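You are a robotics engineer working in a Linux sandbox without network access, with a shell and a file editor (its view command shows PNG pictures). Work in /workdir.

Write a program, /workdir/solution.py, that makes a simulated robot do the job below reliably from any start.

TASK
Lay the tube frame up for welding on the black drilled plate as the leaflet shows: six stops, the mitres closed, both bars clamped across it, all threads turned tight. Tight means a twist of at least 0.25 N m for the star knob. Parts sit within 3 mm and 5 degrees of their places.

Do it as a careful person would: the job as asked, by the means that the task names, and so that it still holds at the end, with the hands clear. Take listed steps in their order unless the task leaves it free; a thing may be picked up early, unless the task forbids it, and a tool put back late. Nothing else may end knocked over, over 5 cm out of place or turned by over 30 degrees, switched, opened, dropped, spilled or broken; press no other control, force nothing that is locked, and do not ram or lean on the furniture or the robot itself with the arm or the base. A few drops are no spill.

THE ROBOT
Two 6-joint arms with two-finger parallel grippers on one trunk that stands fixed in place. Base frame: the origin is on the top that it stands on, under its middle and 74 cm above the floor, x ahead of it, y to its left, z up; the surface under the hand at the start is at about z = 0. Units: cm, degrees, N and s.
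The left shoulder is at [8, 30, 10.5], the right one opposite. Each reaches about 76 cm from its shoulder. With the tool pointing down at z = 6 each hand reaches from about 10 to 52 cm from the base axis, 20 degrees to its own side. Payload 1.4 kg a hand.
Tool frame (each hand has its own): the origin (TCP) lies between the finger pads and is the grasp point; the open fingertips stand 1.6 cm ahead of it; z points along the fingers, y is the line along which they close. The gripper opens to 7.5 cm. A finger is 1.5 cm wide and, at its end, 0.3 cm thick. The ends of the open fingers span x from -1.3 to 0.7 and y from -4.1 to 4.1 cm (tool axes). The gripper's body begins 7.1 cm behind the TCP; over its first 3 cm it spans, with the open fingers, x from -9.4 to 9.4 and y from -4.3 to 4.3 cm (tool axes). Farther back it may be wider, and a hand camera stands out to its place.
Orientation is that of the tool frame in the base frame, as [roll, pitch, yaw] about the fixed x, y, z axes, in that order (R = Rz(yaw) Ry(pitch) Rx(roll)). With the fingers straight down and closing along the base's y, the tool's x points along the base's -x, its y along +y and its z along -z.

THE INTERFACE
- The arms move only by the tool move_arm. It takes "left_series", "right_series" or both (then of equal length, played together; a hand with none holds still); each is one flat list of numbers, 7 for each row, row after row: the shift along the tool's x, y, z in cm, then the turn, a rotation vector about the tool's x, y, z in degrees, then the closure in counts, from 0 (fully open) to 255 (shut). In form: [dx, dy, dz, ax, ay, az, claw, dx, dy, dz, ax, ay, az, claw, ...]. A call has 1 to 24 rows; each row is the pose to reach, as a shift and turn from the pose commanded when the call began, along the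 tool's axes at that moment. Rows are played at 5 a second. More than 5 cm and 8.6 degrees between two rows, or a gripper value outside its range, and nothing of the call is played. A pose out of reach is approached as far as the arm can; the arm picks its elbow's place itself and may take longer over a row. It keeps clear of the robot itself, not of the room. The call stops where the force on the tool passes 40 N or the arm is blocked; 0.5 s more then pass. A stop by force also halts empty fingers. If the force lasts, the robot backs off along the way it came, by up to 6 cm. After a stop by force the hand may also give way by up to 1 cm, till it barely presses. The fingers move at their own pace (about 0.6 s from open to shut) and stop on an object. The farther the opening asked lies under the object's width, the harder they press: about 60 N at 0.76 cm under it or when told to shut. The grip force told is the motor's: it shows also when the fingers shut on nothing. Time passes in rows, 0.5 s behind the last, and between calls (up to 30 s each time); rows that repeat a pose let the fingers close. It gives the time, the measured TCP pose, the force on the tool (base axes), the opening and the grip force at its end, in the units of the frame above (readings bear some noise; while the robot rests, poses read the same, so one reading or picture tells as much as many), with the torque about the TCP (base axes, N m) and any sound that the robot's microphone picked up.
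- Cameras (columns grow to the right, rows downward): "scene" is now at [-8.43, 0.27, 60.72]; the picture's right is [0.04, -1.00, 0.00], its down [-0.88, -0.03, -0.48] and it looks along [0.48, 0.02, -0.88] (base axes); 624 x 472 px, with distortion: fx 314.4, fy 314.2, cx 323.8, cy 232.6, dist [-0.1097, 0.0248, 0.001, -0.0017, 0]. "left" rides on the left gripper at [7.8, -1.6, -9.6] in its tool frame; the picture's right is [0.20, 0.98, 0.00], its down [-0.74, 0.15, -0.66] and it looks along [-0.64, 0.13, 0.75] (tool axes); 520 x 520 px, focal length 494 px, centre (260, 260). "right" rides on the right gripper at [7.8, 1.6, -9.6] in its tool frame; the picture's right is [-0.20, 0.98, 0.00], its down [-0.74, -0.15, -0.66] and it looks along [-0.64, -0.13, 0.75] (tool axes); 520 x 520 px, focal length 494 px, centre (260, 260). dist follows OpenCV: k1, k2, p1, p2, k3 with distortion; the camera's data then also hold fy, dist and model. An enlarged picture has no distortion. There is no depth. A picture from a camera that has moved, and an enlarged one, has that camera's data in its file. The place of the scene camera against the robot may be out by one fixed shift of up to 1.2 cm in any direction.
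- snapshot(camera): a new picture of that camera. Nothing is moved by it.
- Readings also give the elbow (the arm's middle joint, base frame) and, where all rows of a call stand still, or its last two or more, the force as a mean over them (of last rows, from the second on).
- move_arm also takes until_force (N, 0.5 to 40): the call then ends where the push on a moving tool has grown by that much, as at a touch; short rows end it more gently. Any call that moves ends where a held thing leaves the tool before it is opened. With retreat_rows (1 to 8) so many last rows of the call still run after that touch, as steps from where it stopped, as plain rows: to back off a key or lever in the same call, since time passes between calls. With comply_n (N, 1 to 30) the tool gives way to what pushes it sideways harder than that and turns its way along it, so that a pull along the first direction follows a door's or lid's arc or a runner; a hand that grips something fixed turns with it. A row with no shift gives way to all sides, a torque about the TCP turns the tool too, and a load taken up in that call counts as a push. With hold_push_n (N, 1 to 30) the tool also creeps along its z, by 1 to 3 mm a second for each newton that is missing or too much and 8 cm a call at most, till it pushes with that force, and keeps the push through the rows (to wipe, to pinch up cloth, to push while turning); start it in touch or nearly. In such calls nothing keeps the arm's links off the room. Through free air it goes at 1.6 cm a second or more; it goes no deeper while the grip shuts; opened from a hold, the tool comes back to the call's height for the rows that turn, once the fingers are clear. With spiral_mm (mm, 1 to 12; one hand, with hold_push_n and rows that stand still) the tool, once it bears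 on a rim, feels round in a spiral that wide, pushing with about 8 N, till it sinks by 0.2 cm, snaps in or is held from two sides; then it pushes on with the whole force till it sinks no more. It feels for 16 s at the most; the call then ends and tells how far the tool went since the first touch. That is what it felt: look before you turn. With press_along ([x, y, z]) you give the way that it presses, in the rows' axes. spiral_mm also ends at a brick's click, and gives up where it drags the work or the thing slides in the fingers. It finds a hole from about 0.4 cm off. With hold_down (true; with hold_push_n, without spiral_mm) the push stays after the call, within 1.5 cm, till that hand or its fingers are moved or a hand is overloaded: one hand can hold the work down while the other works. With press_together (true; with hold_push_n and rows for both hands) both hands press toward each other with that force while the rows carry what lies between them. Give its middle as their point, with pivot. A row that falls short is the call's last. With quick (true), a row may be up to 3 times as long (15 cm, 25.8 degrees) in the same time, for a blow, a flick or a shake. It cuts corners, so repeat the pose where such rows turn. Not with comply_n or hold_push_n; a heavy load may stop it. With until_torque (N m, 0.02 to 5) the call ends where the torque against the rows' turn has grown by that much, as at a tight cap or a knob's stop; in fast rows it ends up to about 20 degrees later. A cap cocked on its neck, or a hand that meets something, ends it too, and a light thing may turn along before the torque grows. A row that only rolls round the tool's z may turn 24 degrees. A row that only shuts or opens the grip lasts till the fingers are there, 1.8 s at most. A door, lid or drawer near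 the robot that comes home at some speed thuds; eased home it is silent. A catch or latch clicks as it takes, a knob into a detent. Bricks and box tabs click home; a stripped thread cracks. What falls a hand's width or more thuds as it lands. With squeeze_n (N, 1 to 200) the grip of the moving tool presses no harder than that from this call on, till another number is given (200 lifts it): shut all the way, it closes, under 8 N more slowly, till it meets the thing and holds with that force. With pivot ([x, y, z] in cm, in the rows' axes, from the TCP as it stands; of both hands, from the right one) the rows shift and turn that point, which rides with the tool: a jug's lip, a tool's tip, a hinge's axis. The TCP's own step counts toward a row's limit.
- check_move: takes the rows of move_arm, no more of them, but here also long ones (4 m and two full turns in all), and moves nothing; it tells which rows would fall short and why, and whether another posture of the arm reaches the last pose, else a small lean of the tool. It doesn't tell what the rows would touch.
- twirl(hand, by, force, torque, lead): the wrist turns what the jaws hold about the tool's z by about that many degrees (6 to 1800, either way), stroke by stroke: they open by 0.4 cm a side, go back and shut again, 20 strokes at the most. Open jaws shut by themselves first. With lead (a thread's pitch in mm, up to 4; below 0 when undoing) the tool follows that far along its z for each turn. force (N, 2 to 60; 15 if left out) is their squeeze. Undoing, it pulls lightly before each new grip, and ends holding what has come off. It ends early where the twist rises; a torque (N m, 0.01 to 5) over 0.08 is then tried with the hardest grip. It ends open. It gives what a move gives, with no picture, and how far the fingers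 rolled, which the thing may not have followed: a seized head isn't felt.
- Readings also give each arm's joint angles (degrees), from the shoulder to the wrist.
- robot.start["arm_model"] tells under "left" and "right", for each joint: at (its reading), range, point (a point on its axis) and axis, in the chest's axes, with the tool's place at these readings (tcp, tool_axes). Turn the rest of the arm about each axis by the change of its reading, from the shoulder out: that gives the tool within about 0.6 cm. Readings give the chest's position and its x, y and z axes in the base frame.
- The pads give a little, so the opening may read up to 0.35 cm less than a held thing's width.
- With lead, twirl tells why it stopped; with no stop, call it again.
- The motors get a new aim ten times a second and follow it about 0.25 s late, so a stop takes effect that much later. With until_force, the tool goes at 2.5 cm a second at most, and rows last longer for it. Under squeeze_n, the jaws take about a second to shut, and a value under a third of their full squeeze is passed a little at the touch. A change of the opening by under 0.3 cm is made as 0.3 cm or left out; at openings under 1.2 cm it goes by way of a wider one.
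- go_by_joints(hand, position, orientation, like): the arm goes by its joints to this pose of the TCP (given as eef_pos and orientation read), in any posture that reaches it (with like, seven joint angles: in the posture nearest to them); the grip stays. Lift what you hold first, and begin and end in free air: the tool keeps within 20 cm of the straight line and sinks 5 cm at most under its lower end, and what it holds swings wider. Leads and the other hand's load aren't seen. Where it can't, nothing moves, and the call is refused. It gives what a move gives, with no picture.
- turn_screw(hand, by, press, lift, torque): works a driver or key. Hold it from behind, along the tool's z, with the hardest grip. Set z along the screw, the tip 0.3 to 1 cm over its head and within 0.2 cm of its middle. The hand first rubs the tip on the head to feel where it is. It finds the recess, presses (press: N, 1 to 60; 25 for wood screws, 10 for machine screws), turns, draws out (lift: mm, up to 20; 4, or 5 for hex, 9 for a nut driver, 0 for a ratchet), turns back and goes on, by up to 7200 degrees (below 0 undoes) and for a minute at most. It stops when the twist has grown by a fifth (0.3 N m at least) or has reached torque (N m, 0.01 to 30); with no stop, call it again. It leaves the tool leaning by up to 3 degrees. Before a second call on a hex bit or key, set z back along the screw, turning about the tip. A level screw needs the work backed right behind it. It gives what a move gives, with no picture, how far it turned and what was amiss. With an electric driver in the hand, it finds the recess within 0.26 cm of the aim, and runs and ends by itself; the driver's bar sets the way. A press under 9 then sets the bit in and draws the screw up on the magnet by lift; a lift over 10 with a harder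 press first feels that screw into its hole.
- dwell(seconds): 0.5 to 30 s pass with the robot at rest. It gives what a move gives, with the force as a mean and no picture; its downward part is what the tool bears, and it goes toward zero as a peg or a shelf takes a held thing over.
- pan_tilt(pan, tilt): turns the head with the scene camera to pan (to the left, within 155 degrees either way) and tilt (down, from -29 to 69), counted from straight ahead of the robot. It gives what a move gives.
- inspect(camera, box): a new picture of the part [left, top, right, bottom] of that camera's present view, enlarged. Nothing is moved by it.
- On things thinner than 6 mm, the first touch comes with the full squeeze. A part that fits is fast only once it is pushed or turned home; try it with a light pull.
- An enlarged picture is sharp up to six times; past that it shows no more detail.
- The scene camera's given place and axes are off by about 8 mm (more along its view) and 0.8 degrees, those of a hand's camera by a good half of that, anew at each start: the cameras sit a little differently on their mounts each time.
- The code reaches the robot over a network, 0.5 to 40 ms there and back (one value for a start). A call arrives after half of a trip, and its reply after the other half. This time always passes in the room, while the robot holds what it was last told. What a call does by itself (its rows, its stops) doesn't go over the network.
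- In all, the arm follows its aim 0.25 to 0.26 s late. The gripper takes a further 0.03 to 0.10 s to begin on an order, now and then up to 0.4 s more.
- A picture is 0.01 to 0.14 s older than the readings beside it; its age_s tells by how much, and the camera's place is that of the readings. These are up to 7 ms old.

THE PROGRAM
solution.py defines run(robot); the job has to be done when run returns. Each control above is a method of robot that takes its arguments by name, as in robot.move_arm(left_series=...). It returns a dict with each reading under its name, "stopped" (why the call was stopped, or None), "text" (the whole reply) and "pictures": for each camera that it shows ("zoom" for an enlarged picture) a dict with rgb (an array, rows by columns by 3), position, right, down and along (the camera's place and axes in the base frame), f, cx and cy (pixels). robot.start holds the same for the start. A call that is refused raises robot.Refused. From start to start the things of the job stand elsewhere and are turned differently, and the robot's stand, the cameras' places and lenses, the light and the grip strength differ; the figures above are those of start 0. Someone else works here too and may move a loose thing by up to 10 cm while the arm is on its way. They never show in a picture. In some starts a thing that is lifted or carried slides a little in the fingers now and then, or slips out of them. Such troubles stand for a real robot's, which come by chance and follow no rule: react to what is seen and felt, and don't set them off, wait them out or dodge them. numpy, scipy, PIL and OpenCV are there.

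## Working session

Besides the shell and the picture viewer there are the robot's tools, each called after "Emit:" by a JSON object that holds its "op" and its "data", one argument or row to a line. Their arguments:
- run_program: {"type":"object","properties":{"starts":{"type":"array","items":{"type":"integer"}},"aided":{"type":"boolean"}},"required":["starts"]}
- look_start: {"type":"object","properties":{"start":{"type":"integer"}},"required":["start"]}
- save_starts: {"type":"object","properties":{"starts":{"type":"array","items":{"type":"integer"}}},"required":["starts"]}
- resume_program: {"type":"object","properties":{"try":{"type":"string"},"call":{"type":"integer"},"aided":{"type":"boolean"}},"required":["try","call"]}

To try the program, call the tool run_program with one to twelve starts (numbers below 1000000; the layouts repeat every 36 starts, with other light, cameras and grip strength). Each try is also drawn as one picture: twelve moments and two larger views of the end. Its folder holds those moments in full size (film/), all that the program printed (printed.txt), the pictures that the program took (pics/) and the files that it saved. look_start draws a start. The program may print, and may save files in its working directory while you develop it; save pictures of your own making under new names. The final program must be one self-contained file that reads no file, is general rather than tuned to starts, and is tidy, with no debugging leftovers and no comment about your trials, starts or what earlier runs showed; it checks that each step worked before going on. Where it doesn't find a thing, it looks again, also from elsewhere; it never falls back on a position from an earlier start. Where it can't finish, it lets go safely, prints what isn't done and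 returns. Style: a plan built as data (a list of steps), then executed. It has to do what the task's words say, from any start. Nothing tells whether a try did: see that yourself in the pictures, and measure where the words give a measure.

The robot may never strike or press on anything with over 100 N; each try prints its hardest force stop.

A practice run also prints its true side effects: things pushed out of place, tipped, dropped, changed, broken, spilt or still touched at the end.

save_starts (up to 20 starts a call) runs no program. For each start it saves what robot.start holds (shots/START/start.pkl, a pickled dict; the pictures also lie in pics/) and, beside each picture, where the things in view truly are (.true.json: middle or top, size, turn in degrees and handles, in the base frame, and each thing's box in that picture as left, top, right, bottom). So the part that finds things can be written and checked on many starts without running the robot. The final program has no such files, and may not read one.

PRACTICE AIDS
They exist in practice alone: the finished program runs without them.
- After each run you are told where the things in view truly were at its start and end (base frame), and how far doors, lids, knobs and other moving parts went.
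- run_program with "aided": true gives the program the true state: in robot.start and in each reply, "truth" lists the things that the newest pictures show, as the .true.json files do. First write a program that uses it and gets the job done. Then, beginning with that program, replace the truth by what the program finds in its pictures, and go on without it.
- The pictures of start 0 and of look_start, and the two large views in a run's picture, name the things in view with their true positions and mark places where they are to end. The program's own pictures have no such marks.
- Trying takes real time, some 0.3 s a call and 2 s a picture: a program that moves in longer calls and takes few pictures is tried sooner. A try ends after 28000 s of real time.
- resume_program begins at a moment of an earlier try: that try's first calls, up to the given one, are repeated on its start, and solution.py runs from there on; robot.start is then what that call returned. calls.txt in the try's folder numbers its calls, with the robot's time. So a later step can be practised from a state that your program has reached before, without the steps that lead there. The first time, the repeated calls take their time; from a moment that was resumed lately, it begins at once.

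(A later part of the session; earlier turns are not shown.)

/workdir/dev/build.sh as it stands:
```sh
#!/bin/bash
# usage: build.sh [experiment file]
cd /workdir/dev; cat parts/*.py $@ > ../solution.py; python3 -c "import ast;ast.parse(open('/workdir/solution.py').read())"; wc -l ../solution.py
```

```bash
cd /workdir/dev; sed -n 1,290p parts/i_skills.py
```

```text
# ---------------------------------------------------------------- picking up


def motion(kind, old, new):
    """The least motion that takes a part from one frame to another; a round part keeps its spin, a bar either end."""
    if kind is BAR and old[:3, 0] @ new[:3, 0] < 0:
        new = new @ hinge(2, 180)
    if kind.oblong:
        return new @ inverse(old)
    return pose(new[:3, 3], turn_onto(old[:3, 2], new[:3, 2])) @ pose(-old[:3, 3])


def hover(bench, arm, tool, heights, back=0.0):
    """Travels to the first of these heights over a pose where the arm has room; back draws the hand away from it too."""
    aways = [way_out(tool) - share * back * tool[:3, 2] * (1, 1, 0) * (tool[2, 0] < 0) for share in (1, 0)]
    postures = arm.joints_near(np.array([shifted(tool, height * away) for away in aways for height in heights]))
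    postures = postures[joint_room(postures) > 0]
    if not len(postures):
        raise Setback(f"the {arm.side} hand cannot get over its aim")
    bench.travel(arm, postures[np.minimum(arm.clearances(postures, bench.tall_solids(arm)).min(1), 1.5).argmax()])


def rise(arm, height, stride=1.0):
    """Lifts the hand straight off, as far toward that height as the arm reaches."""
    tool = arm.tool
    goals = np.array([shifted(tool, way_out(tool) * height * share) for share in np.linspace(1, 0.1, 10)])
    arm.slide(goals[(joint_room(arm.joints_near(goals)) > 0).argmax()], stride)


def refit(part, views, window=0.0):
    """A resting part fitted anew from near where it is believed to be."""
    trial = slide_part(part, views[0], window) if window else part
    tip = 4.0 if 3 < part.tilt < 85 else 0.2
    spin = 0.1 if part.kind is PIN and part.tilt < 60 else 3 if part.kind.oblong else 10
    return fit_part(trial, views, (0.4, 0.4, 0.08, tip, tip, spin), pose(trial.middle))


def refind(bench, arm, part):
    """Looks at a loose part from the hand and gives the motion by which its place has been put right."""
    view = arm.look(bench.solids([part]))
    trials = [refit(trial, [view], window) for trial in spins_of(part) for window in (0.0, 0.7, 1.5)]
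    found = max(trials, key=lambda trial: trial.support + 0.15 * (trial.colour + trial.ends) - 0.05 * norm(trial.middle - part.middle))
    trace("refind", found, view, found.frame[:3, 3] - part.frame[:3, 3])
    if found.seen < 0.15:
        return np.eye(4)
    other = sized(found, view)
    if other.kind is not part.kind and part in bench.loose:
        bench.loose.remove(part)
        bench.enrol([other])
        raise Barred(f"what was taken for a {part.kind.name} is a {other.kind.name}")
    if found.support + 0.2 * found.colour < 0.68 or norm(found.middle - part.middle) > 1.5:
        bench.phantoms.append(part)
        raise Setback(f"a {part.kind.name} is not where it was")
    change, part.frame = motion(part.kind, part.frame, found.frame), found.frame
    return change


def centred(part, tool):
    """The part in the tool's frame, once the shut pads have squared it."""
    frame = inverse(tool) @ part.frame
    across = frame[:3, 2] if abs(frame[1, 2]) > 0.7 else frame[:3, 1] if part.kind.oblong else Y - frame[:3, 2] * frame[1, 2]
    frame = pose(rotation=turn_onto(across * np.sign(across[1]), Y)) @ frame
    return Part(part.kind, shifted(frame, -Y * apply(frame, part.kind.middle)[1]))


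def width_of(held):
    return float(span(held.kind, inverse(held.frame)))


def holds(arm, held):
    return -0.6 < arm.opening - width_of(held) < 0.35


def check_grip(arm, held):
    if not holds(arm, held):
        raise Setback(f"the {arm.side} hand does not hold the {held.kind.name}")


def get_round(bench, move):
    """Brings the open fingers round the part of a carry or a drag, whose grasp is put right on the way."""
    arm, part, grasp = move.arm, move.part, move.grasp
    bench.use(arm)
    arm.set_fingers(move.opening)
    bench.failures.append(grasp)
    hover(bench, arm, grasp, (7, 6, HOVER), back=1.0)
    grasp = refind(bench, arm, part) @ grasp
    bench.failures[-1] = grasp
    if not arm.allows(arm.joints_near(np.array([raised(grasp, height) for height in (HOVER - 0.7, 2, 0)]))):
        raise Barred(f"the {arm.side} hand would meet the robot at the {part.kind.name}")
    hover(bench, arm, grasp, (HOVER, HOVER - 0.7))
    up = way_out(grasp)
    top = apply(part.frame, part.kind.skin)
    top = top[np.linalg.norm((top - grasp[:3, 3])[:, :2], axis=1) < 4]
    entry = min(((top - grasp[:3, 3]) @ up).max() + FINGER_TIP + 0.3, HOVER - RUN_UP)
    for _ in range(3):
        arm.stroke(shifted(grasp, entry * up), up, [grasp])
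        grasp = refind(bench, arm, part) @ grasp
        across = grasp[:3, 1]
        miss = (arm.tool - grasp)[:3, 3] @ np.column_stack([np.cross(across, up), across, up])
        trace("miss", miss)
        if (np.abs(miss) < (0.6 if part.kind.oblong else 0.3, 0.25, 0.35)).all():
            break
        if miss[2] < 0.5:
            arm.take_up(grasp)
        rise(arm, entry)
    else:
        raise Setback(f"the fingers do not get round the {part.kind.name}")
    move.grasp = grasp


def grip(bench, carry):
    """Takes hold of a part where it lies."""
    arm, part = carry.arm, carry.part
    get_round(bench, carry)
    held = centred(part, arm.tool)
    arm.set_fingers(0.0, 5)
    trace("grip", arm.opening, arm.reply[arm.side + "_grasp_force"])
    check_grip(arm, held)
    arm.held, bench.carry = held, carry
    bench.loose = [other for other in bench.loose if other is not part]
    bench.placed = {key: other for key, other in bench.placed.items() if other is not part}
    bench.failures.pop()


def drag_out(bench, kind):
    """Drags a part of this kind that no proper grip gets at to where one may."""
    drag = min((drag for part in bench.loose if part.kind is kind and not bench.carry for arm in bench.arms.values()
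                for drag in plan_drags(bench, arm, part)), key=lambda drag: drag.cost, default=None)
    if not drag or np.isinf(drag.cost):
        raise Setback(f"no {kind.name} is found that can be brought to its place")
    trace("drag", drag.cost, drag.arm.side, drag.grasp[:3, 3], (drag.route[-1] @ drag.grasp)[:3, 3], drag.opening, drag.arm.joints_at(drag.grasp).round())
    get_round(bench, drag)
    drag.arm.set_fingers(0.0, 5)
    trace("pinch", drag.arm.opening)
    drag.arm.follow(drag.arm.line([drag.arm.tool, *drag.route @ drag.grasp], 0.6))
    drag.arm.set_fingers(drag.opening)
    rise(drag.arm, 6.0)


def head_views(bench, part):
    """Enlarged scene pictures of a part: one, or one of either end of a long tube."""
    length = part.kind.size[0]
    spans = [(sign * (length / 2 - 3), 7) for sign in (-1, 1)] if length > 20 else [(0, max(5, length / 2 + 1.5))]
    views = [bench.head.zoom(apply(part.frame, part.kind.middle + offset * X), reach) for offset, reach in spans]
    for view in views:
        view.screens = bench.solids([part]) + bench.arm_solids()
    return views


def between_ends(part, views):
    """A beam shifted along itself to where the head sees its ends, if it does."""
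    trials = [Part(part.kind, part.frame @ pose(X * shift)) for shift in (0, -0.9, 0.9)]
    found = max((fit_part(trial, views, (0.4, 0.05, 0.05, 0.1, 0.2, 0.2), trial.frame, (0.45, 0.3, 0.15, 0.08)) for trial in trials),
                key=lambda trial: trial.support + trial.ends)
    shift = (inverse(part.frame) @ found.frame)[0, 3] if found.ends > 0.6 else 0.0
    return Part(part.kind, part.frame @ pose(X * shift), found.support, ends=found.ends)


def beam_in_hand(part, tool, view, others):
    """A held beam as the hand's view and the head's show it; it may have slid or swung between the pads."""
    pivot = pose(tool[:3, 3], part.frame[:3, :3])

    def fitted(trial, reaches):
        trial = fit_part(trial, [view], (0.12, 0.06, 0.25, 0.6, 4, 0.6), pivot, reaches)
        return trial, between_ends(trial, others)

    part = between_ends(part, others)
    near, far = fitted(part, (0.15, 0.08))
    if near.support < 0.8:
        swung = [Part(part.kind, nudge_about(pivot, np.array([0, 0, drop, 0, swing, 0])) @ part.frame)
                 for drop in (0.5, 0, -0.5, -1) for swing in range(-40, 41, 5)]
        swung = sorted((fit_part(trial, [view], (0.3, 0.06, 0.25, 0.6, 4, 0.6), pivot) for trial in swung), key=lambda trial: -trial.support)
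        best = max((fitted(trial, (0.15, 0.08)) for trial in swung[:6]), key=lambda pair: pair[0].support + pair[1].support)
        if best[0].support + best[1].support > near.support + far.support + 0.12:
            near, far = best
    trace("ends", far, *others, far.ends)
    return Part(part.kind, far.frame, near.support)


def round_in_hand(part, tool, view):
    """A held pin or knob as the hand's view shows it; seen end on, a slight swing between the pads does not show."""
    part = Part(part.kind, tool @ centred(part, tool).frame)
    end_on = angle_between(part.frame[:3, 2], view.frame[:3, 3] - part.middle) < 22
    spread = (0.25, 0.06, 0.25, 0.6, 0.3 if end_on else 4, 8 if part.kind is KNOB else 0.6)
    found = max((fit_part(trial, [view], spread, tool) for trial in spins_of(part)), key=lambda trial: trial.merit)
    if found.support < (0.65 if end_on else 0.8):
        swung = [Part(part.kind, nudge_about(tool, np.array([0, 0, drop, 0, swing, 0])) @ part.frame)
                 for drop in (-0.5, 0.5, 1.5) for swing in range(-50, 51, 10)]
        swung = [Part(part.kind, tool @ centred(slide_part(trial, view, 1.5, view.frame[:3, 2]), tool).frame) for trial in swung]
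        found = max([found] + [fit_part(trial, [view], spread, tool) for trial in swung],
                    key=lambda trial: trial.merit + 0.08 * (trial is found))
    return found


def inspect_load(bench, arm, view):
    """Finds anew how the part sits in the fingers; gives it as it hangs in the room."""
    check_grip(arm, arm.held)
    tool = view.frame @ inverse(arm.camera) @ arm.tool
    part = Part(arm.held.kind, tool @ arm.held.frame)
    found = beam_in_hand(part, tool, view, head_views(bench, part)) if part.kind.oblong else round_in_hand(part, tool, view)
    trace("load", found, view, step_of(inverse(tool) @ found.frame @ inverse(arm.held.frame)))
    if found.support > 0.55:
        arm.held = Part(part.kind, inverse(tool) @ found.frame)
    return Part(part.kind, tool @ arm.held.frame)


# ---------------------------------------------------------------- putting down


def aim_at(bench, arm, slot):
    """Looks at the plate and the held part, and gives the tool pose that has the part in the slot."""
    view = bench.sight_plate(arm)
    trace("holes", view.holes, step_of(inverse(arm.camera) @ view.frame))
    part = inspect_load(bench, arm, view)
    return motion(part.kind, part.frame, slot) @ arm.tool


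def height_over(arm, goal):
    return arm.tool[2, 3] - goal[2, 3]


def off(slot, along=0.0, inward=0.0, height=0.0, dip=0.0):
    """The motion that takes a part out of its slot by so much, its +x end dipped by so many degrees."""
    return nudge_about(slot, np.array([along, inward, height, 0, dip, 0]))


def approach(bench, arm, slot, route):
    """Takes the held part along a route of offsets from its slot, once its aim holds at the first of them."""
    goal = aim_at(bench, arm, slot)
    up = (route[0] - route[1]) @ slot[:, 3]
    up = up[:3] / up[2]
    for _ in range(3):
        arm.stroke(route[0] @ goal, up)
        arm.take_up(route[0] @ goal)
        goal = aim_at(bench, arm, slot)
        miss = (arm.tool - route[0] @ goal)[:3, 3]
        trace("aim", miss, arm.trim)
        if norm(miss * (1, 1, 0.6)) < 0.2:
            break
    arm.stroke(route[0] @ goal, up, [offset @ goal for offset in route[1:]], 0.25)
    trace("enter", (arm.tool - route[-1] @ goal)[:3, 3], arm.reply[arm.side + "_force"])
    return goal


def circle(arm, middle, radii):
    """Goes once round a pose, level, at radii that grow from the first to the second."""
    steps = ring(1, 0, 12) * np.linspace(*radii, 12)[:, None]
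    arm.follow(arm.joints_at(np.array([shifted(middle, step) for step in steps])))


def press(arm, goal, way, most):
    """Pushes ever harder toward a pose, till the tool is there or the push has grown to most."""
    for force in np.arange(0, most + 0.1, 0.3):
        arm.push = force * way
        arm.follow(arm.joints_at(goal[None]))
        trace("push", force, (arm.tool - goal)[:3, 3], step_of(inverse(goal) @ arm.tool)[3:])
        if (arm.tool - goal)[:3, 3] @ way > -0.03:
            break


def touch_down(arm, goal):
    """Lowers the held part till it bears on what is under it, with a wiggle where it binds."""
    for _ in range(3):
        arm.slide(shifted(goal, -0.3 * Z), 0.4)
        trace("down", (arm.tool - goal)[:3, 3], arm.reply[arm.side + "_force"])
        if height_over(arm, goal) < 0.35:
            return
        circle(arm, shifted(goal, -0.7 * Z), (0.3, 0.5))
    raise Setback(f"the {arm.held.kind.name} sticks on its way down")


def feel_in(bench, arm, slot, level):
    """Lowers the held part into or onto a round mate that it meets at that height, spiralling on the rim if need be."""
    for attempt in range(4):
        inside = off(slot, height=level - 1.2)
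        goal = approach(bench, arm, slot, [off(slot, height=level + 0.4), inside])
        rim = min(height_over(arm, goal), level + 0.2)
        radii = np.linspace(0.1, 0.7 + 0.1 * attempt, 7)
        for span in zip(radii, radii[1:]):
            if height_over(arm, goal) < level - 0.65 or height_over(arm, goal) < rim - 0.3:
                return touch_down(arm, goal)
            circle(arm, shifted(goal, (rim - 0.55) * Z), span)
            trace("feel", (arm.tool - goal)[:3, 3], arm.reply[arm.side + "_force"])
        rise(arm, 1.5)
    raise Setback(f"the {arm.held.kind.name} does not go into its place")


def settle(bench, arm, slot, goal, within):
```

```bash
cd /workdir/dev; sed -n 291,544p parts/i_skills.py; cat parts/j_plan.py
```

```text
    """Sets the held beam down over again till its miss along, across and in heading is within these."""
    bias, level = np.zeros(6), np.array([1, 1, 0, 0, 0, 1])
    for _ in range(6):
        aim = nudge_about(slot, bias) @ goal
        arm.stroke(off(slot, height=0.1) @ aim, Z, [off(slot, height=-0.25) @ aim], 0.3)
        goal = aim_at(bench, arm, slot)
        miss = step_of(inverse(slot) @ arm.tool @ inverse(goal) @ slot)
        trace("settle", miss)
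        if (np.abs(miss[level > 0]) < within).all():
            break
        bias -= 0.6 * miss * level
    if height_over(arm, goal) > 0.5:
        raise Setback(f"something lies under the {arm.held.kind.name}")


def work_in(arm, slot, goal):
    """Slides the held short tube to a pose with a dying sway, by which it finds the middle between two mitres."""
    bias = np.zeros(2)
    for sway in np.linspace(0.25, 0.0, 7):
        arm.follow(arm.joints_near(np.array([off(slot, bias[0] + sway * way, bias[1], -0.1) @ goal for way in (1, 1, -1, -1, 0)])))
        miss = ((goal - arm.tool)[:3, 3] @ slot[:3, :3])[:2]
        trace("work", miss, bias)
        if norm(miss) < 0.05:
            break
        bias += np.clip(miss * (0.4, 0.9), -0.15, 0.15)


def put_by(bench, carry):
    """Sets a part down on the table, where it rights itself if it hangs askew."""
    arm = carry.arm
    goal = aim_at(bench, arm, carry.slot)
    if gap(goal, carry.release)[1] > 12:
        goal = carry.release
    arm.stroke(shifted(goal, 2.5 * Z), Z, [shifted(goal, -0.3 * Z)])
    if height_over(arm, goal) > 0.6:
        arm.slide(shifted(goal, -1.2 * Z), 0.3)


def seat_stop(bench, carry):
    feel_in(bench, carry.arm, carry.slot, PIN_SHANK)


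def lay_long_tube(bench, carry):
    arm, slot = carry.arm, carry.slot
    inside = off(slot, inward=0.2, height=STOP_HEIGHT - 1.2)
    goal = approach(bench, arm, slot, [off(slot, inward=0.35, height=STOP_HEIGHT + 0.4), inside])
    if height_over(arm, inside @ goal) > 0.7:
        raise Setback("the long tube does not go down between the stops")
    true_long_tube(bench, arm, slot, goal)


def true_long_tube(bench, arm, slot, goal):
    """Midway between the plate's ends, and out against the stops."""
    outward = off(slot, inward=-0.13)
    settle(bench, arm, outward @ slot, outward @ goal, (0.08, 0.07, 0.6))


def lay_short_tube(bench, carry):
    """Against its stop with one end dipped, along to that mitre, the other end down, and in till the mitres close."""
    arm, slot = carry.arm, carry.slot
    rooms = {end: joint_room(arm.joints_at(off(slot, height=3.5, dip=DIP * end) @ carry.release)) for end in (-1, 1)}
    end = max(rooms, key=rooms.get)
    route = [off(slot, along * end, inward, height, DIP * end)
             for along, inward, height in ((-0.5, 0.3, 3.7), (-0.5, 0.15, 2.85), (-0.4, -0.35, 2.55), (0.35, -0.35, 2.5))]
    for force in (0.6, 2.4, 4.2):
        goal = approach(bench, arm, slot, route)
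        press(arm, off(slot, 0.45 * end, -0.35, 2.5, DIP * end) @ goal, end * slot[:3, 0], force)
        arm.push = np.minimum(1, 0.6 / (norm(arm.push) + 1e-6)) * arm.push
        arm.follow(arm.line([route[-1] @ goal, *(off(slot, 0.45 * end, -0.35, height) @ goal for height in (1.4, 0.5))], 0.3))
        arm.push = np.zeros(3)
        trace("level", (arm.tool - goal)[:3, 3], step_of(inverse(goal) @ arm.tool)[3:], arm.reply[arm.side + "_force"])
        if height_over(arm, goal) < 1.25:
            break
        rise(arm, 2.5)
    else:
        raise Setback("the short tube does not go down between its stop and the mitres")
    touch_down(arm, off(slot, inward=-0.1) @ goal)
    work_in(arm, slot, off(slot, inward=0.16) @ aim_at(bench, arm, slot))


def lay_bar(bench, carry):
    feel_in(bench, carry.arm, carry.slot, STUD_TOP - TUBE_TOP)


def true_bar(bench, arm, slot, goal):
    settle(bench, arm, slot, goal, (0.2, 0.2, 1.5))


def start_knob(bench, carry):
    """Sets the knob on its stud and turns it on, till it stays there against a light pull."""
    arm, slot = carry.arm, carry.slot
    for _ in range(3):
        goal = approach(bench, arm, slot, [off(slot, height=1.5), off(slot, height=0.5)])
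        path = winding_path(arm, shifted(goal, 0.6 * Z), slot[:3, 3])
        if len(path) < 7:
            raise Setback(f"the {arm.side} hand has no room to turn the star knob")
        arm.follow(path[1:], until_torque=WINDING_TORQUE)
        before = arm.tool
        arm.slide(shifted(before, 0.9 * Z), 0.3)
        trace("pull", len(path), height_over(arm, before), (before - goal)[:3, 3], arm.reply[arm.side + "_force"])
        if height_over(arm, before) < 0.5:
            arm.slide(before, 0.3)
            return
        rise(arm, 1.5)
        hover(bench, arm, carry.release, (HOVER,))
    raise Setback("the star knob does not take the thread")


SETTERS = {PIN: seat_stop, LONG_TUBE: lay_long_tube, SHORT_TUBE: lay_short_tube, BAR: lay_bar, KNOB: start_knob}


def let_go(bench, arm):
    """Opens the fingers and draws them off; gives the part as it is believed to lie."""
    part, width = Part(arm.held.kind, arm.tool @ arm.held.frame), width_of(arm.held)
    arm.held = bench.carry = None
    bench.loose.append(part)
    arm.relax()
    arm.set_fingers(width + 2 * RELEASE_GAP)
    rise(arm, 6.0, 0.7)
    return part


def set_down(bench, arm):
    """Lowers the held part where it is, till it bears on something, and lets go."""
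    for _ in range(40):
        goal = shifted(arm.tool, -Z)
        arm.slide(goal, 0.5)
        if height_over(arm, goal) > 0.6:
            break
    let_go(bench, arm)


def offset_from(part, slot):
    """Shifts and turns of a part from its slot, in the slot's axes."""
    return step_of(inverse(slot) @ motion(part.kind, slot, part.frame) @ slot)


def measure(part, slot, views):
    """The part fitted as one that has gone into its slot: a beam lies level there, a round part stands on its axis."""
    along, across, height, _, _, yaw = offset_from(part, slot)
    if part.kind.oblong:
        trials = [fit_part(Part(part.kind, slot @ flat_pose(along + shift, across, 0, yaw)), views, (0.3, 0.3, 0.02, 0.1, 0.1, 2))
                  for shift in (0, -0.45, 0.45)]
        return max(trials, key=lambda found: found.support + 0.03 * (found is trials[0]))
    spread = (0.05, 0.05, 0.4, 0.5, 0.5, 10 if part.kind is KNOB else 0.1)
    return max((fit_part(trial, views, spread) for level in (0, max(height, 0.4))
                for trial in spins_of(Part(part.kind, slot @ pose(level * Z)))), key=lambda found: found.support)


def is_seated(part, slot):
    """Whether a part has gone into its slot, if perhaps askew."""
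    offset = np.abs(offset_from(part, slot))
    limits = (0.9, 0.9, 0.3, 4, 4, 12) if part.kind.oblong else (0.3, 0.3, 1.4 if part.kind is KNOB else 0.35, 5, 5, 180)
    return part.support > 0.45 and (offset < limits).all()


def leave_in(bench, arm, number):
    """Lets go of a part in its slot and checks that it lies there; what is in doubt is left for the next survey."""
    part = let_go(bench, arm)
    slot = SLOTS[part.kind][number]
    views = [bench.sight_plate(arm, without=[part])] + (head_views(bench, part) if part.kind.oblong else [])
    found = measure(part, slot, views)
    trace("measure", found, *views, offset_from(found, slot))
    bench.loose.remove(part)
    bench.placed[part.kind, number] = found if is_seated(found, slot) else part
    if not is_seated(found, slot):
        raise Setback(f"the {part.kind.name} is not seen to lie where it was put")


def deliver(bench, carry):
    """Takes the held part to where a carry ends, and leaves it there."""
    arm = carry.arm
    bench.failures.append(carry.release)
    hover(bench, arm, carry.release, (6, HOVER))
    (SETTERS[carry.part.kind] if on_plate(carry.slot[:3, 3]) else put_by)(bench, carry)
    bench.failures.pop()
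    if carry.number is None:
        let_go(bench, arm).frame = carry.slot
        bench.failures.append(carry.slot)
    else:
        leave_in(bench, arm, carry.number)


def regrip(bench, kind, number):
    """Takes hold of a part that lies in its slot; gives the arm."""
    part = bench.placed[kind, number]
    carry = min((carry_of(arm, part, pick, pick) for arm, pick in picks_of(bench, part).items()), key=lambda carry: carry.cost)
    if np.isinf(carry.cost):
        raise Setback(f"the {kind.name} cannot be gripped where it lies")
    grip(bench, carry)
    return carry.arm


# ---------------------------------------------------------------- tightening

WINDING_HEIGHT = BAR_TOP + 3.1
WINDING_OPENING = 6.5
WINDING_TORQUE = 0.3
TIGHT_TORQUE = 0.55


def winding_stroke(bench, arm, stud):
    """The longest stroke in which the hand can turn a knob on this stud: its first pose and its postures."""
    tools = np.array([tool_pose((*stud, WINDING_HEIGHT), yaw) for yaw in np.arange(0, 360, WINDING_STEP)])
    strokes = [(np.eye(4), np.zeros((0, 6)))]
    for tool in tools[joint_room(arm.joints_near(raised(tools, HOVER))) > 0]:
        path = winding_path(arm, tool, tool[:3, 3])
        if len(path):
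            strokes.append((tool, path[np.minimum.accumulate(arm.clearances(path, bench.fixtures[-3:]).min(1)) > 1.0]))
    return max(strokes, key=lambda stroke: len(stroke[1]) - stroke[1][:, 3].max(initial=70) / 10)


def holds_twist(arm, path):
    """Turns on in small steps till the soft wrist trails by as much as the wanted twist bends it."""
    for goal in [posture for pair in zip(path[:6], path[1:]) for posture in np.linspace(*pair, 4)[1:]]:
        arm.follow([goal])
        twist = step_of(inverse(forward(arm.side, arm.posture)) @ forward(arm.side, goal))[5] / SOFTNESS[5]
        trace("twist", twist, arm.reply[arm.side + "_moment"][2])
        if twist > TIGHT_TORQUE and arm.reply[arm.side + "_moment"][2] > TIGHT_TORQUE:
            return True
    return False


def tighten(bench, number):
    """Winds a started knob down, stroke by stroke, till it is tight."""
    knob = bench.placed[KNOB, number]
    strokes = {arm: winding_stroke(bench, arm, STUDS[number]) for arm in bench.arms.values()}
    arm = max(strokes, key=lambda arm: (len(strokes[arm][1]), -norm(apply(bench.base, arm_foot(arm.side))[:2] - STUDS[number])))
    (tool, path), stiff = strokes[arm], False
    if len(path) < 5:
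        raise Setback("no hand has room to turn the star knob")
    bench.use(arm)
    arm.set_fingers(WINDING_OPENING)
    hover(bench, arm, tool, (HOVER,))
    bench.sight_plate(arm)
    arm.stroke(shifted(tool, 2.0 * Z), Z, [tool])
    path = winding_path(arm, tool, tool[:3, 3])[:len(path)]
    for _ in range(math.ceil(10 * 360 / WINDING_STEP / len(path))):
        arm.set_fingers(0.0, 3)
        check_grip(arm, centred(knob, arm.tool))
        if stiff and holds_twist(arm, path):
            bench.tight.add(number)
            break
        stiff = not stiff and not arm.follow(path[1:], until_torque=WINDING_TORQUE)
        trace("wind", len(path), stiff, arm.tool[:3, 3], arm.reply[arm.side + "_moment"][2])
        arm.set_fingers(WINDING_OPENING, 2)
        arm.follow(path[:np.abs(path - arm.q).sum(1).argmin() + 1:3][::-1], quick=True)
    arm.relax()
    arm.set_fingers(WINDING_OPENING)
    rise(arm, 6.0, 0.7)
    if number not in bench.tight:
        bench.loose.append(bench.placed.pop((KNOB, number)))
        raise Setback("the star knob turns without getting tight")
    knob.frame = SLOTS[KNOB][number]


# ---------------------------------------------------------------- the steps

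MOST_SETBACKS = 30
CLOSED_GAP = 0.12


def seen_from_head(bench, key):
    """A placed part as enlarged scene pictures show it now."""
    part = bench.placed[key]
    views = head_views(bench, part)
    found = measure(part, SLOTS[key[0]][key[1]], views)
    trace("head", found, *views, offset_from(found, SLOTS[key[0]][key[1]]))
    return found


def covered(bench, kind):
    """Whether a part lies on top of those of this kind."""
    return kind.oblong and any(other is KNOB or other is BAR and kind is not BAR for other, _ in bench.placed)


def survey(bench):
    """With both arms out of the way, checks what has been placed and finds all that lies loose."""
    bench.use(None)
    view = bench.head.panorama()
    bench.head.register(view, FINE_DOUBT)
    for key in [key for key in bench.placed if key[0] is not KNOB or key[1] not in bench.tight]:
        found = seen_from_head(bench, key)
        if is_seated(found, SLOTS[key[0]][key[1]]):
            bench.placed[key] = found
        elif found.seen > 0.3 and not covered(bench, key[0]):
            del bench.placed[key]
    bench.take_stock(view)
    for part in [part for part in bench.loose if part.kind in SLOTS]:
        for number, slot in enumerate(SLOTS[part.kind]):
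            if is_seated(part, slot):
                bench.loose.remove(part)
                bench.placed[part.kind, number] = part


def calibrate(bench, side):
    bench.calibrate(bench.arms[side])


def find_all(bench):
    if bench.missing():
        bench.search(list(KIT) + [BLOCK])


def lay_all(bench, kind):
    """Brings every part of a kind into a slot, by way of a spot between where one grip cannot do it."""
    for _ in range(4 * KIT[kind] + 20):
        if all((kind, number) in bench.placed for number in range(KIT[kind])):
            return
        if not bench.carry and not any(part.kind is kind for part in bench.loose):
            bench.search([kind])
        carry = plan_carry(bench, kind) or plan_clearing(bench, kind)
        if not carry:
            drag_out(bench, kind)
            survey(bench)
            continue
        trace("carry", kind.name, carry.arm.side, carry.number, carry.cost, carry.part.frame[:3, 3], carry.slot[:3, 3],
              carry.arm.joints_at(carry.grasp).round(), carry.arm.joints_at(carry.release).round(), carry.opening)
        if not bench.carry:
            try:
                grip(bench, carry)
            except Barred:
                continue
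            rise(carry.arm, 6.0)
        deliver(bench, carry)
        checkpoint(bench, kind.name)
    raise Setback(f"a {kind.name} does not get to its place")


def true_up(bench, kind, setter, within):
    """Sets right each beam whose miss along, across or in heading is beyond these."""
    for number, slot in 2 * list(enumerate(SLOTS[kind])):
        if not covered(bench, kind) and (np.abs(offset_from(bench.placed[kind, number], slot)[[0, 1, 5]]) > within).any():
            arm = regrip(bench, kind, number)
            setter(bench, arm, slot, aim_at(bench, arm, slot))
            leave_in(bench, arm, number)


def mitre_gap(bench, slot, end):
    """Width of the dark line in the mitre at one end of a short tube's slot."""
    corner = slot @ flat_pose(7.45 * end, 0, 2.5, -45 if end > 0 else 45)
    view = bench.head.zoom(corner[:3, 3], 4)
    profile = np.median(sample(view.grey, view.project(apply(corner, level_grid((-1, -0.8), (1, 0.8), 0, 50)))), 0)
    steel = min(np.median(profile[:15]), np.median(profile[-15:]))
    return ramp(1 - profile / steel, 0.1, 0.5).sum() / 50


def between_mitres(bench, part, behind, ahead):
    """A short tube shifted along itself to where it leaves these gaps to the long tubes, which hide its ends."""
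    tubes = [planes for (kind, _), other in bench.placed.items() if kind is LONG_TUBE for planes in other.solids]
    first, second = distance_to(tubes, apply(part.frame, [(7.45 * end, 0, 1.25) for end in (-1, 1)]))
    return Part(part.kind, part.frame @ pose(X * (behind - ahead - first + second) / math.sqrt(2)), part.support)


def close_mitres(bench):
    """Slides each short tube toward whichever of its mitres gapes, as far as its place allows."""
    for number, slot in 2 * list(enumerate(SLOTS[SHORT_TUBE])) * (not covered(bench, SHORT_TUBE)):
        bench.use(None)
        behind, ahead = (mitre_gap(bench, slot, end) for end in (-1, 1))
        bench.placed[SHORT_TUBE, number] = between_mitres(bench, seen_from_head(bench, (SHORT_TUBE, number)), behind, ahead)
        now = offset_from(bench.placed[SHORT_TUBE, number], slot)[:2]
        wanted = now + np.array([ahead - behind, ahead + behind]) / math.sqrt(2) + (0, 0.03)
        wanted *= min(1.0, 0.24 / norm(wanted))
        trace("mitres", number, behind, ahead, now, wanted)
        if max(behind, ahead) > CLOSED_GAP and norm(wanted - now) > 0.07 or norm(now) > 0.29:
            arm = regrip(bench, SHORT_TUBE, number)
            work_in(arm, slot, off(slot, *wanted) @ aim_at(bench, arm, slot))
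            leave_in(bench, arm, number)
    checkpoint(bench, "mitres")


def tighten_all(bench):
    for number in range(KIT[KNOB]):
        if number not in bench.tight:
            tighten(bench, number)


def check_work(bench):
    """With the hands clear, looks at every placed part once more; gives up on one that is off its place and clamped."""
    bench.use(None)
    for kind, number in bench.placed:
        found, slot = seen_from_head(bench, (kind, number)), SLOTS[kind][number]
        offset = offset_from(found, slot)
        if found.seen > 0.3 and not is_seated(found, slot) and not covered(bench, kind) and not bench.tight:
            raise Setback(f"a {kind.name} has left its place")
        if found.seen > 0.3 and (found.support < 0.45 or norm(offset[:3]) > 0.35 or norm(offset[3:]) > 5) and bench.tight:
            print(f"Not done: {kind.name} {number + 1} seems to be off its place.")


# ---------------------------------------------------------------- the plan


@dataclass
class Step:
    aim: str
    action: callable
    arguments: tuple = ()


PLAN = [
    Step("look over the bench", survey),
    Step("learn the left arm's errors", calibrate, ("left",)),
    Step("learn the right arm's errors", calibrate, ("right",)),
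    Step("find what the head does not see", find_all),
    Step("set the six stops", lay_all, (PIN,)),
    Step("lay the long tubes", lay_all, (LONG_TUBE,)),
    Step("true up the long tubes", true_up, (LONG_TUBE, true_long_tube, (0.14, 0.25, 1.2))),
    Step("lay the short tubes", lay_all, (SHORT_TUBE,)),
    Step("close the mitres", close_mitres),
    Step("check the frame", check_work),
    Step("lay the bars across", lay_all, (BAR,)),
    Step("square the bars", true_up, (BAR, true_bar, (0.3, 0.3, 2.5))),
    Step("start the star knobs", lay_all, (KNOB,)),
    Step("tighten the star knobs", tighten_all),
    Step("check the work", check_work),
]


def first_open(bench, reached):
    """The step to go on with: an earlier one, if a part that it placed has left its slot or may have been pushed."""
    for index, step in enumerate(PLAN[:reached + 1]):
        if step.action is lay_all and sum(kind in step.arguments for kind, _ in bench.placed) < KIT[step.arguments[0]]:
            return index - (PLAN[index - 1].action is true_up and not bench.carry)
    return reached


def free_hands(bench):
    """Takes the strain off both arms, opens fingers that hold nothing and lifts the hands off the work."""
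    for arm in bench.arms.values():
        arm.relax()
        if arm.held and not holds(arm, arm.held):
            arm.held = bench.carry = None
        if not arm.held and arm.claw == 255:
            arm.set_fingers(min(arm.opening + 1.5, FULL_OPENING))
        if arm.tool[2, 3] < 13:
            with suppress(Barred):
                rise(arm, 5.0)


def recover(bench):
    """After a setback: looks round anew, unless a part is still well held."""
    free_hands(bench)
    if bench.carry:
        bench.carry.setbacks += 1
    else:
        survey(bench)


def stand_down(bench):
    """Puts by whatever is still held, on the spot if nothing else will do, and parks the arms."""
    for _ in range(3):
        try:
            free_hands(bench)
            if bench.carry:
                carry = bench.carry
                picks = {carry.arm: pick_reach(bench, carry.arm, carry.part)}
                relay = carry.setbacks < 4 and plan_relay(bench, carry.part, picks, {(carry.arm, 0): picks[carry.arm]})
                carry.setbacks = 4
                deliver(bench, relay) if relay else set_down(bench, carry.arm)
            return bench.use(None)
        except (Setback, bench.robot.Refused) as trouble:
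            print(f"While letting go: {trouble}")


def execute(bench, index=0):
    """Works through the plan; gives the steps that are left undone."""
    setbacks, troubled = 0, False
    while index < len(PLAN) and setbacks < MOST_SETBACKS:
        try:
            if troubled:
                recover(bench)
                index, troubled = first_open(bench, index), False
                checkpoint(bench, f"recovered, step {index}")
            trace("STEP", index, PLAN[index].aim, bench.arms["left"].reply["t"], bench.arms["right"].reply["t"])
            PLAN[index].action(bench, *PLAN[index].arguments)
            index += 1
            checkpoint(bench, f"step {index} next")
        except (Setback, bench.robot.Refused) as trouble:
            print(f"While trying to {PLAN[index].aim}: {trouble}")
            trace("SETBACK", trouble)
            setbacks, troubled = setbacks + 1, True
    return PLAN[index:]


def run(robot):
    try:
        bench = Bench(robot)
    except Setback as trouble:
        print(f"Nothing is done: {trouble}.")
        return
    undone = execute(bench)
    stand_down(bench)
    for step in undone:
        print(f"Not done: {step.aim}.")
```

```bash
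cd /workdir/dev; cp -r parts parts_bak9; ./build.sh harness.py expD.py
```

```text
2825 ../solution.py
```

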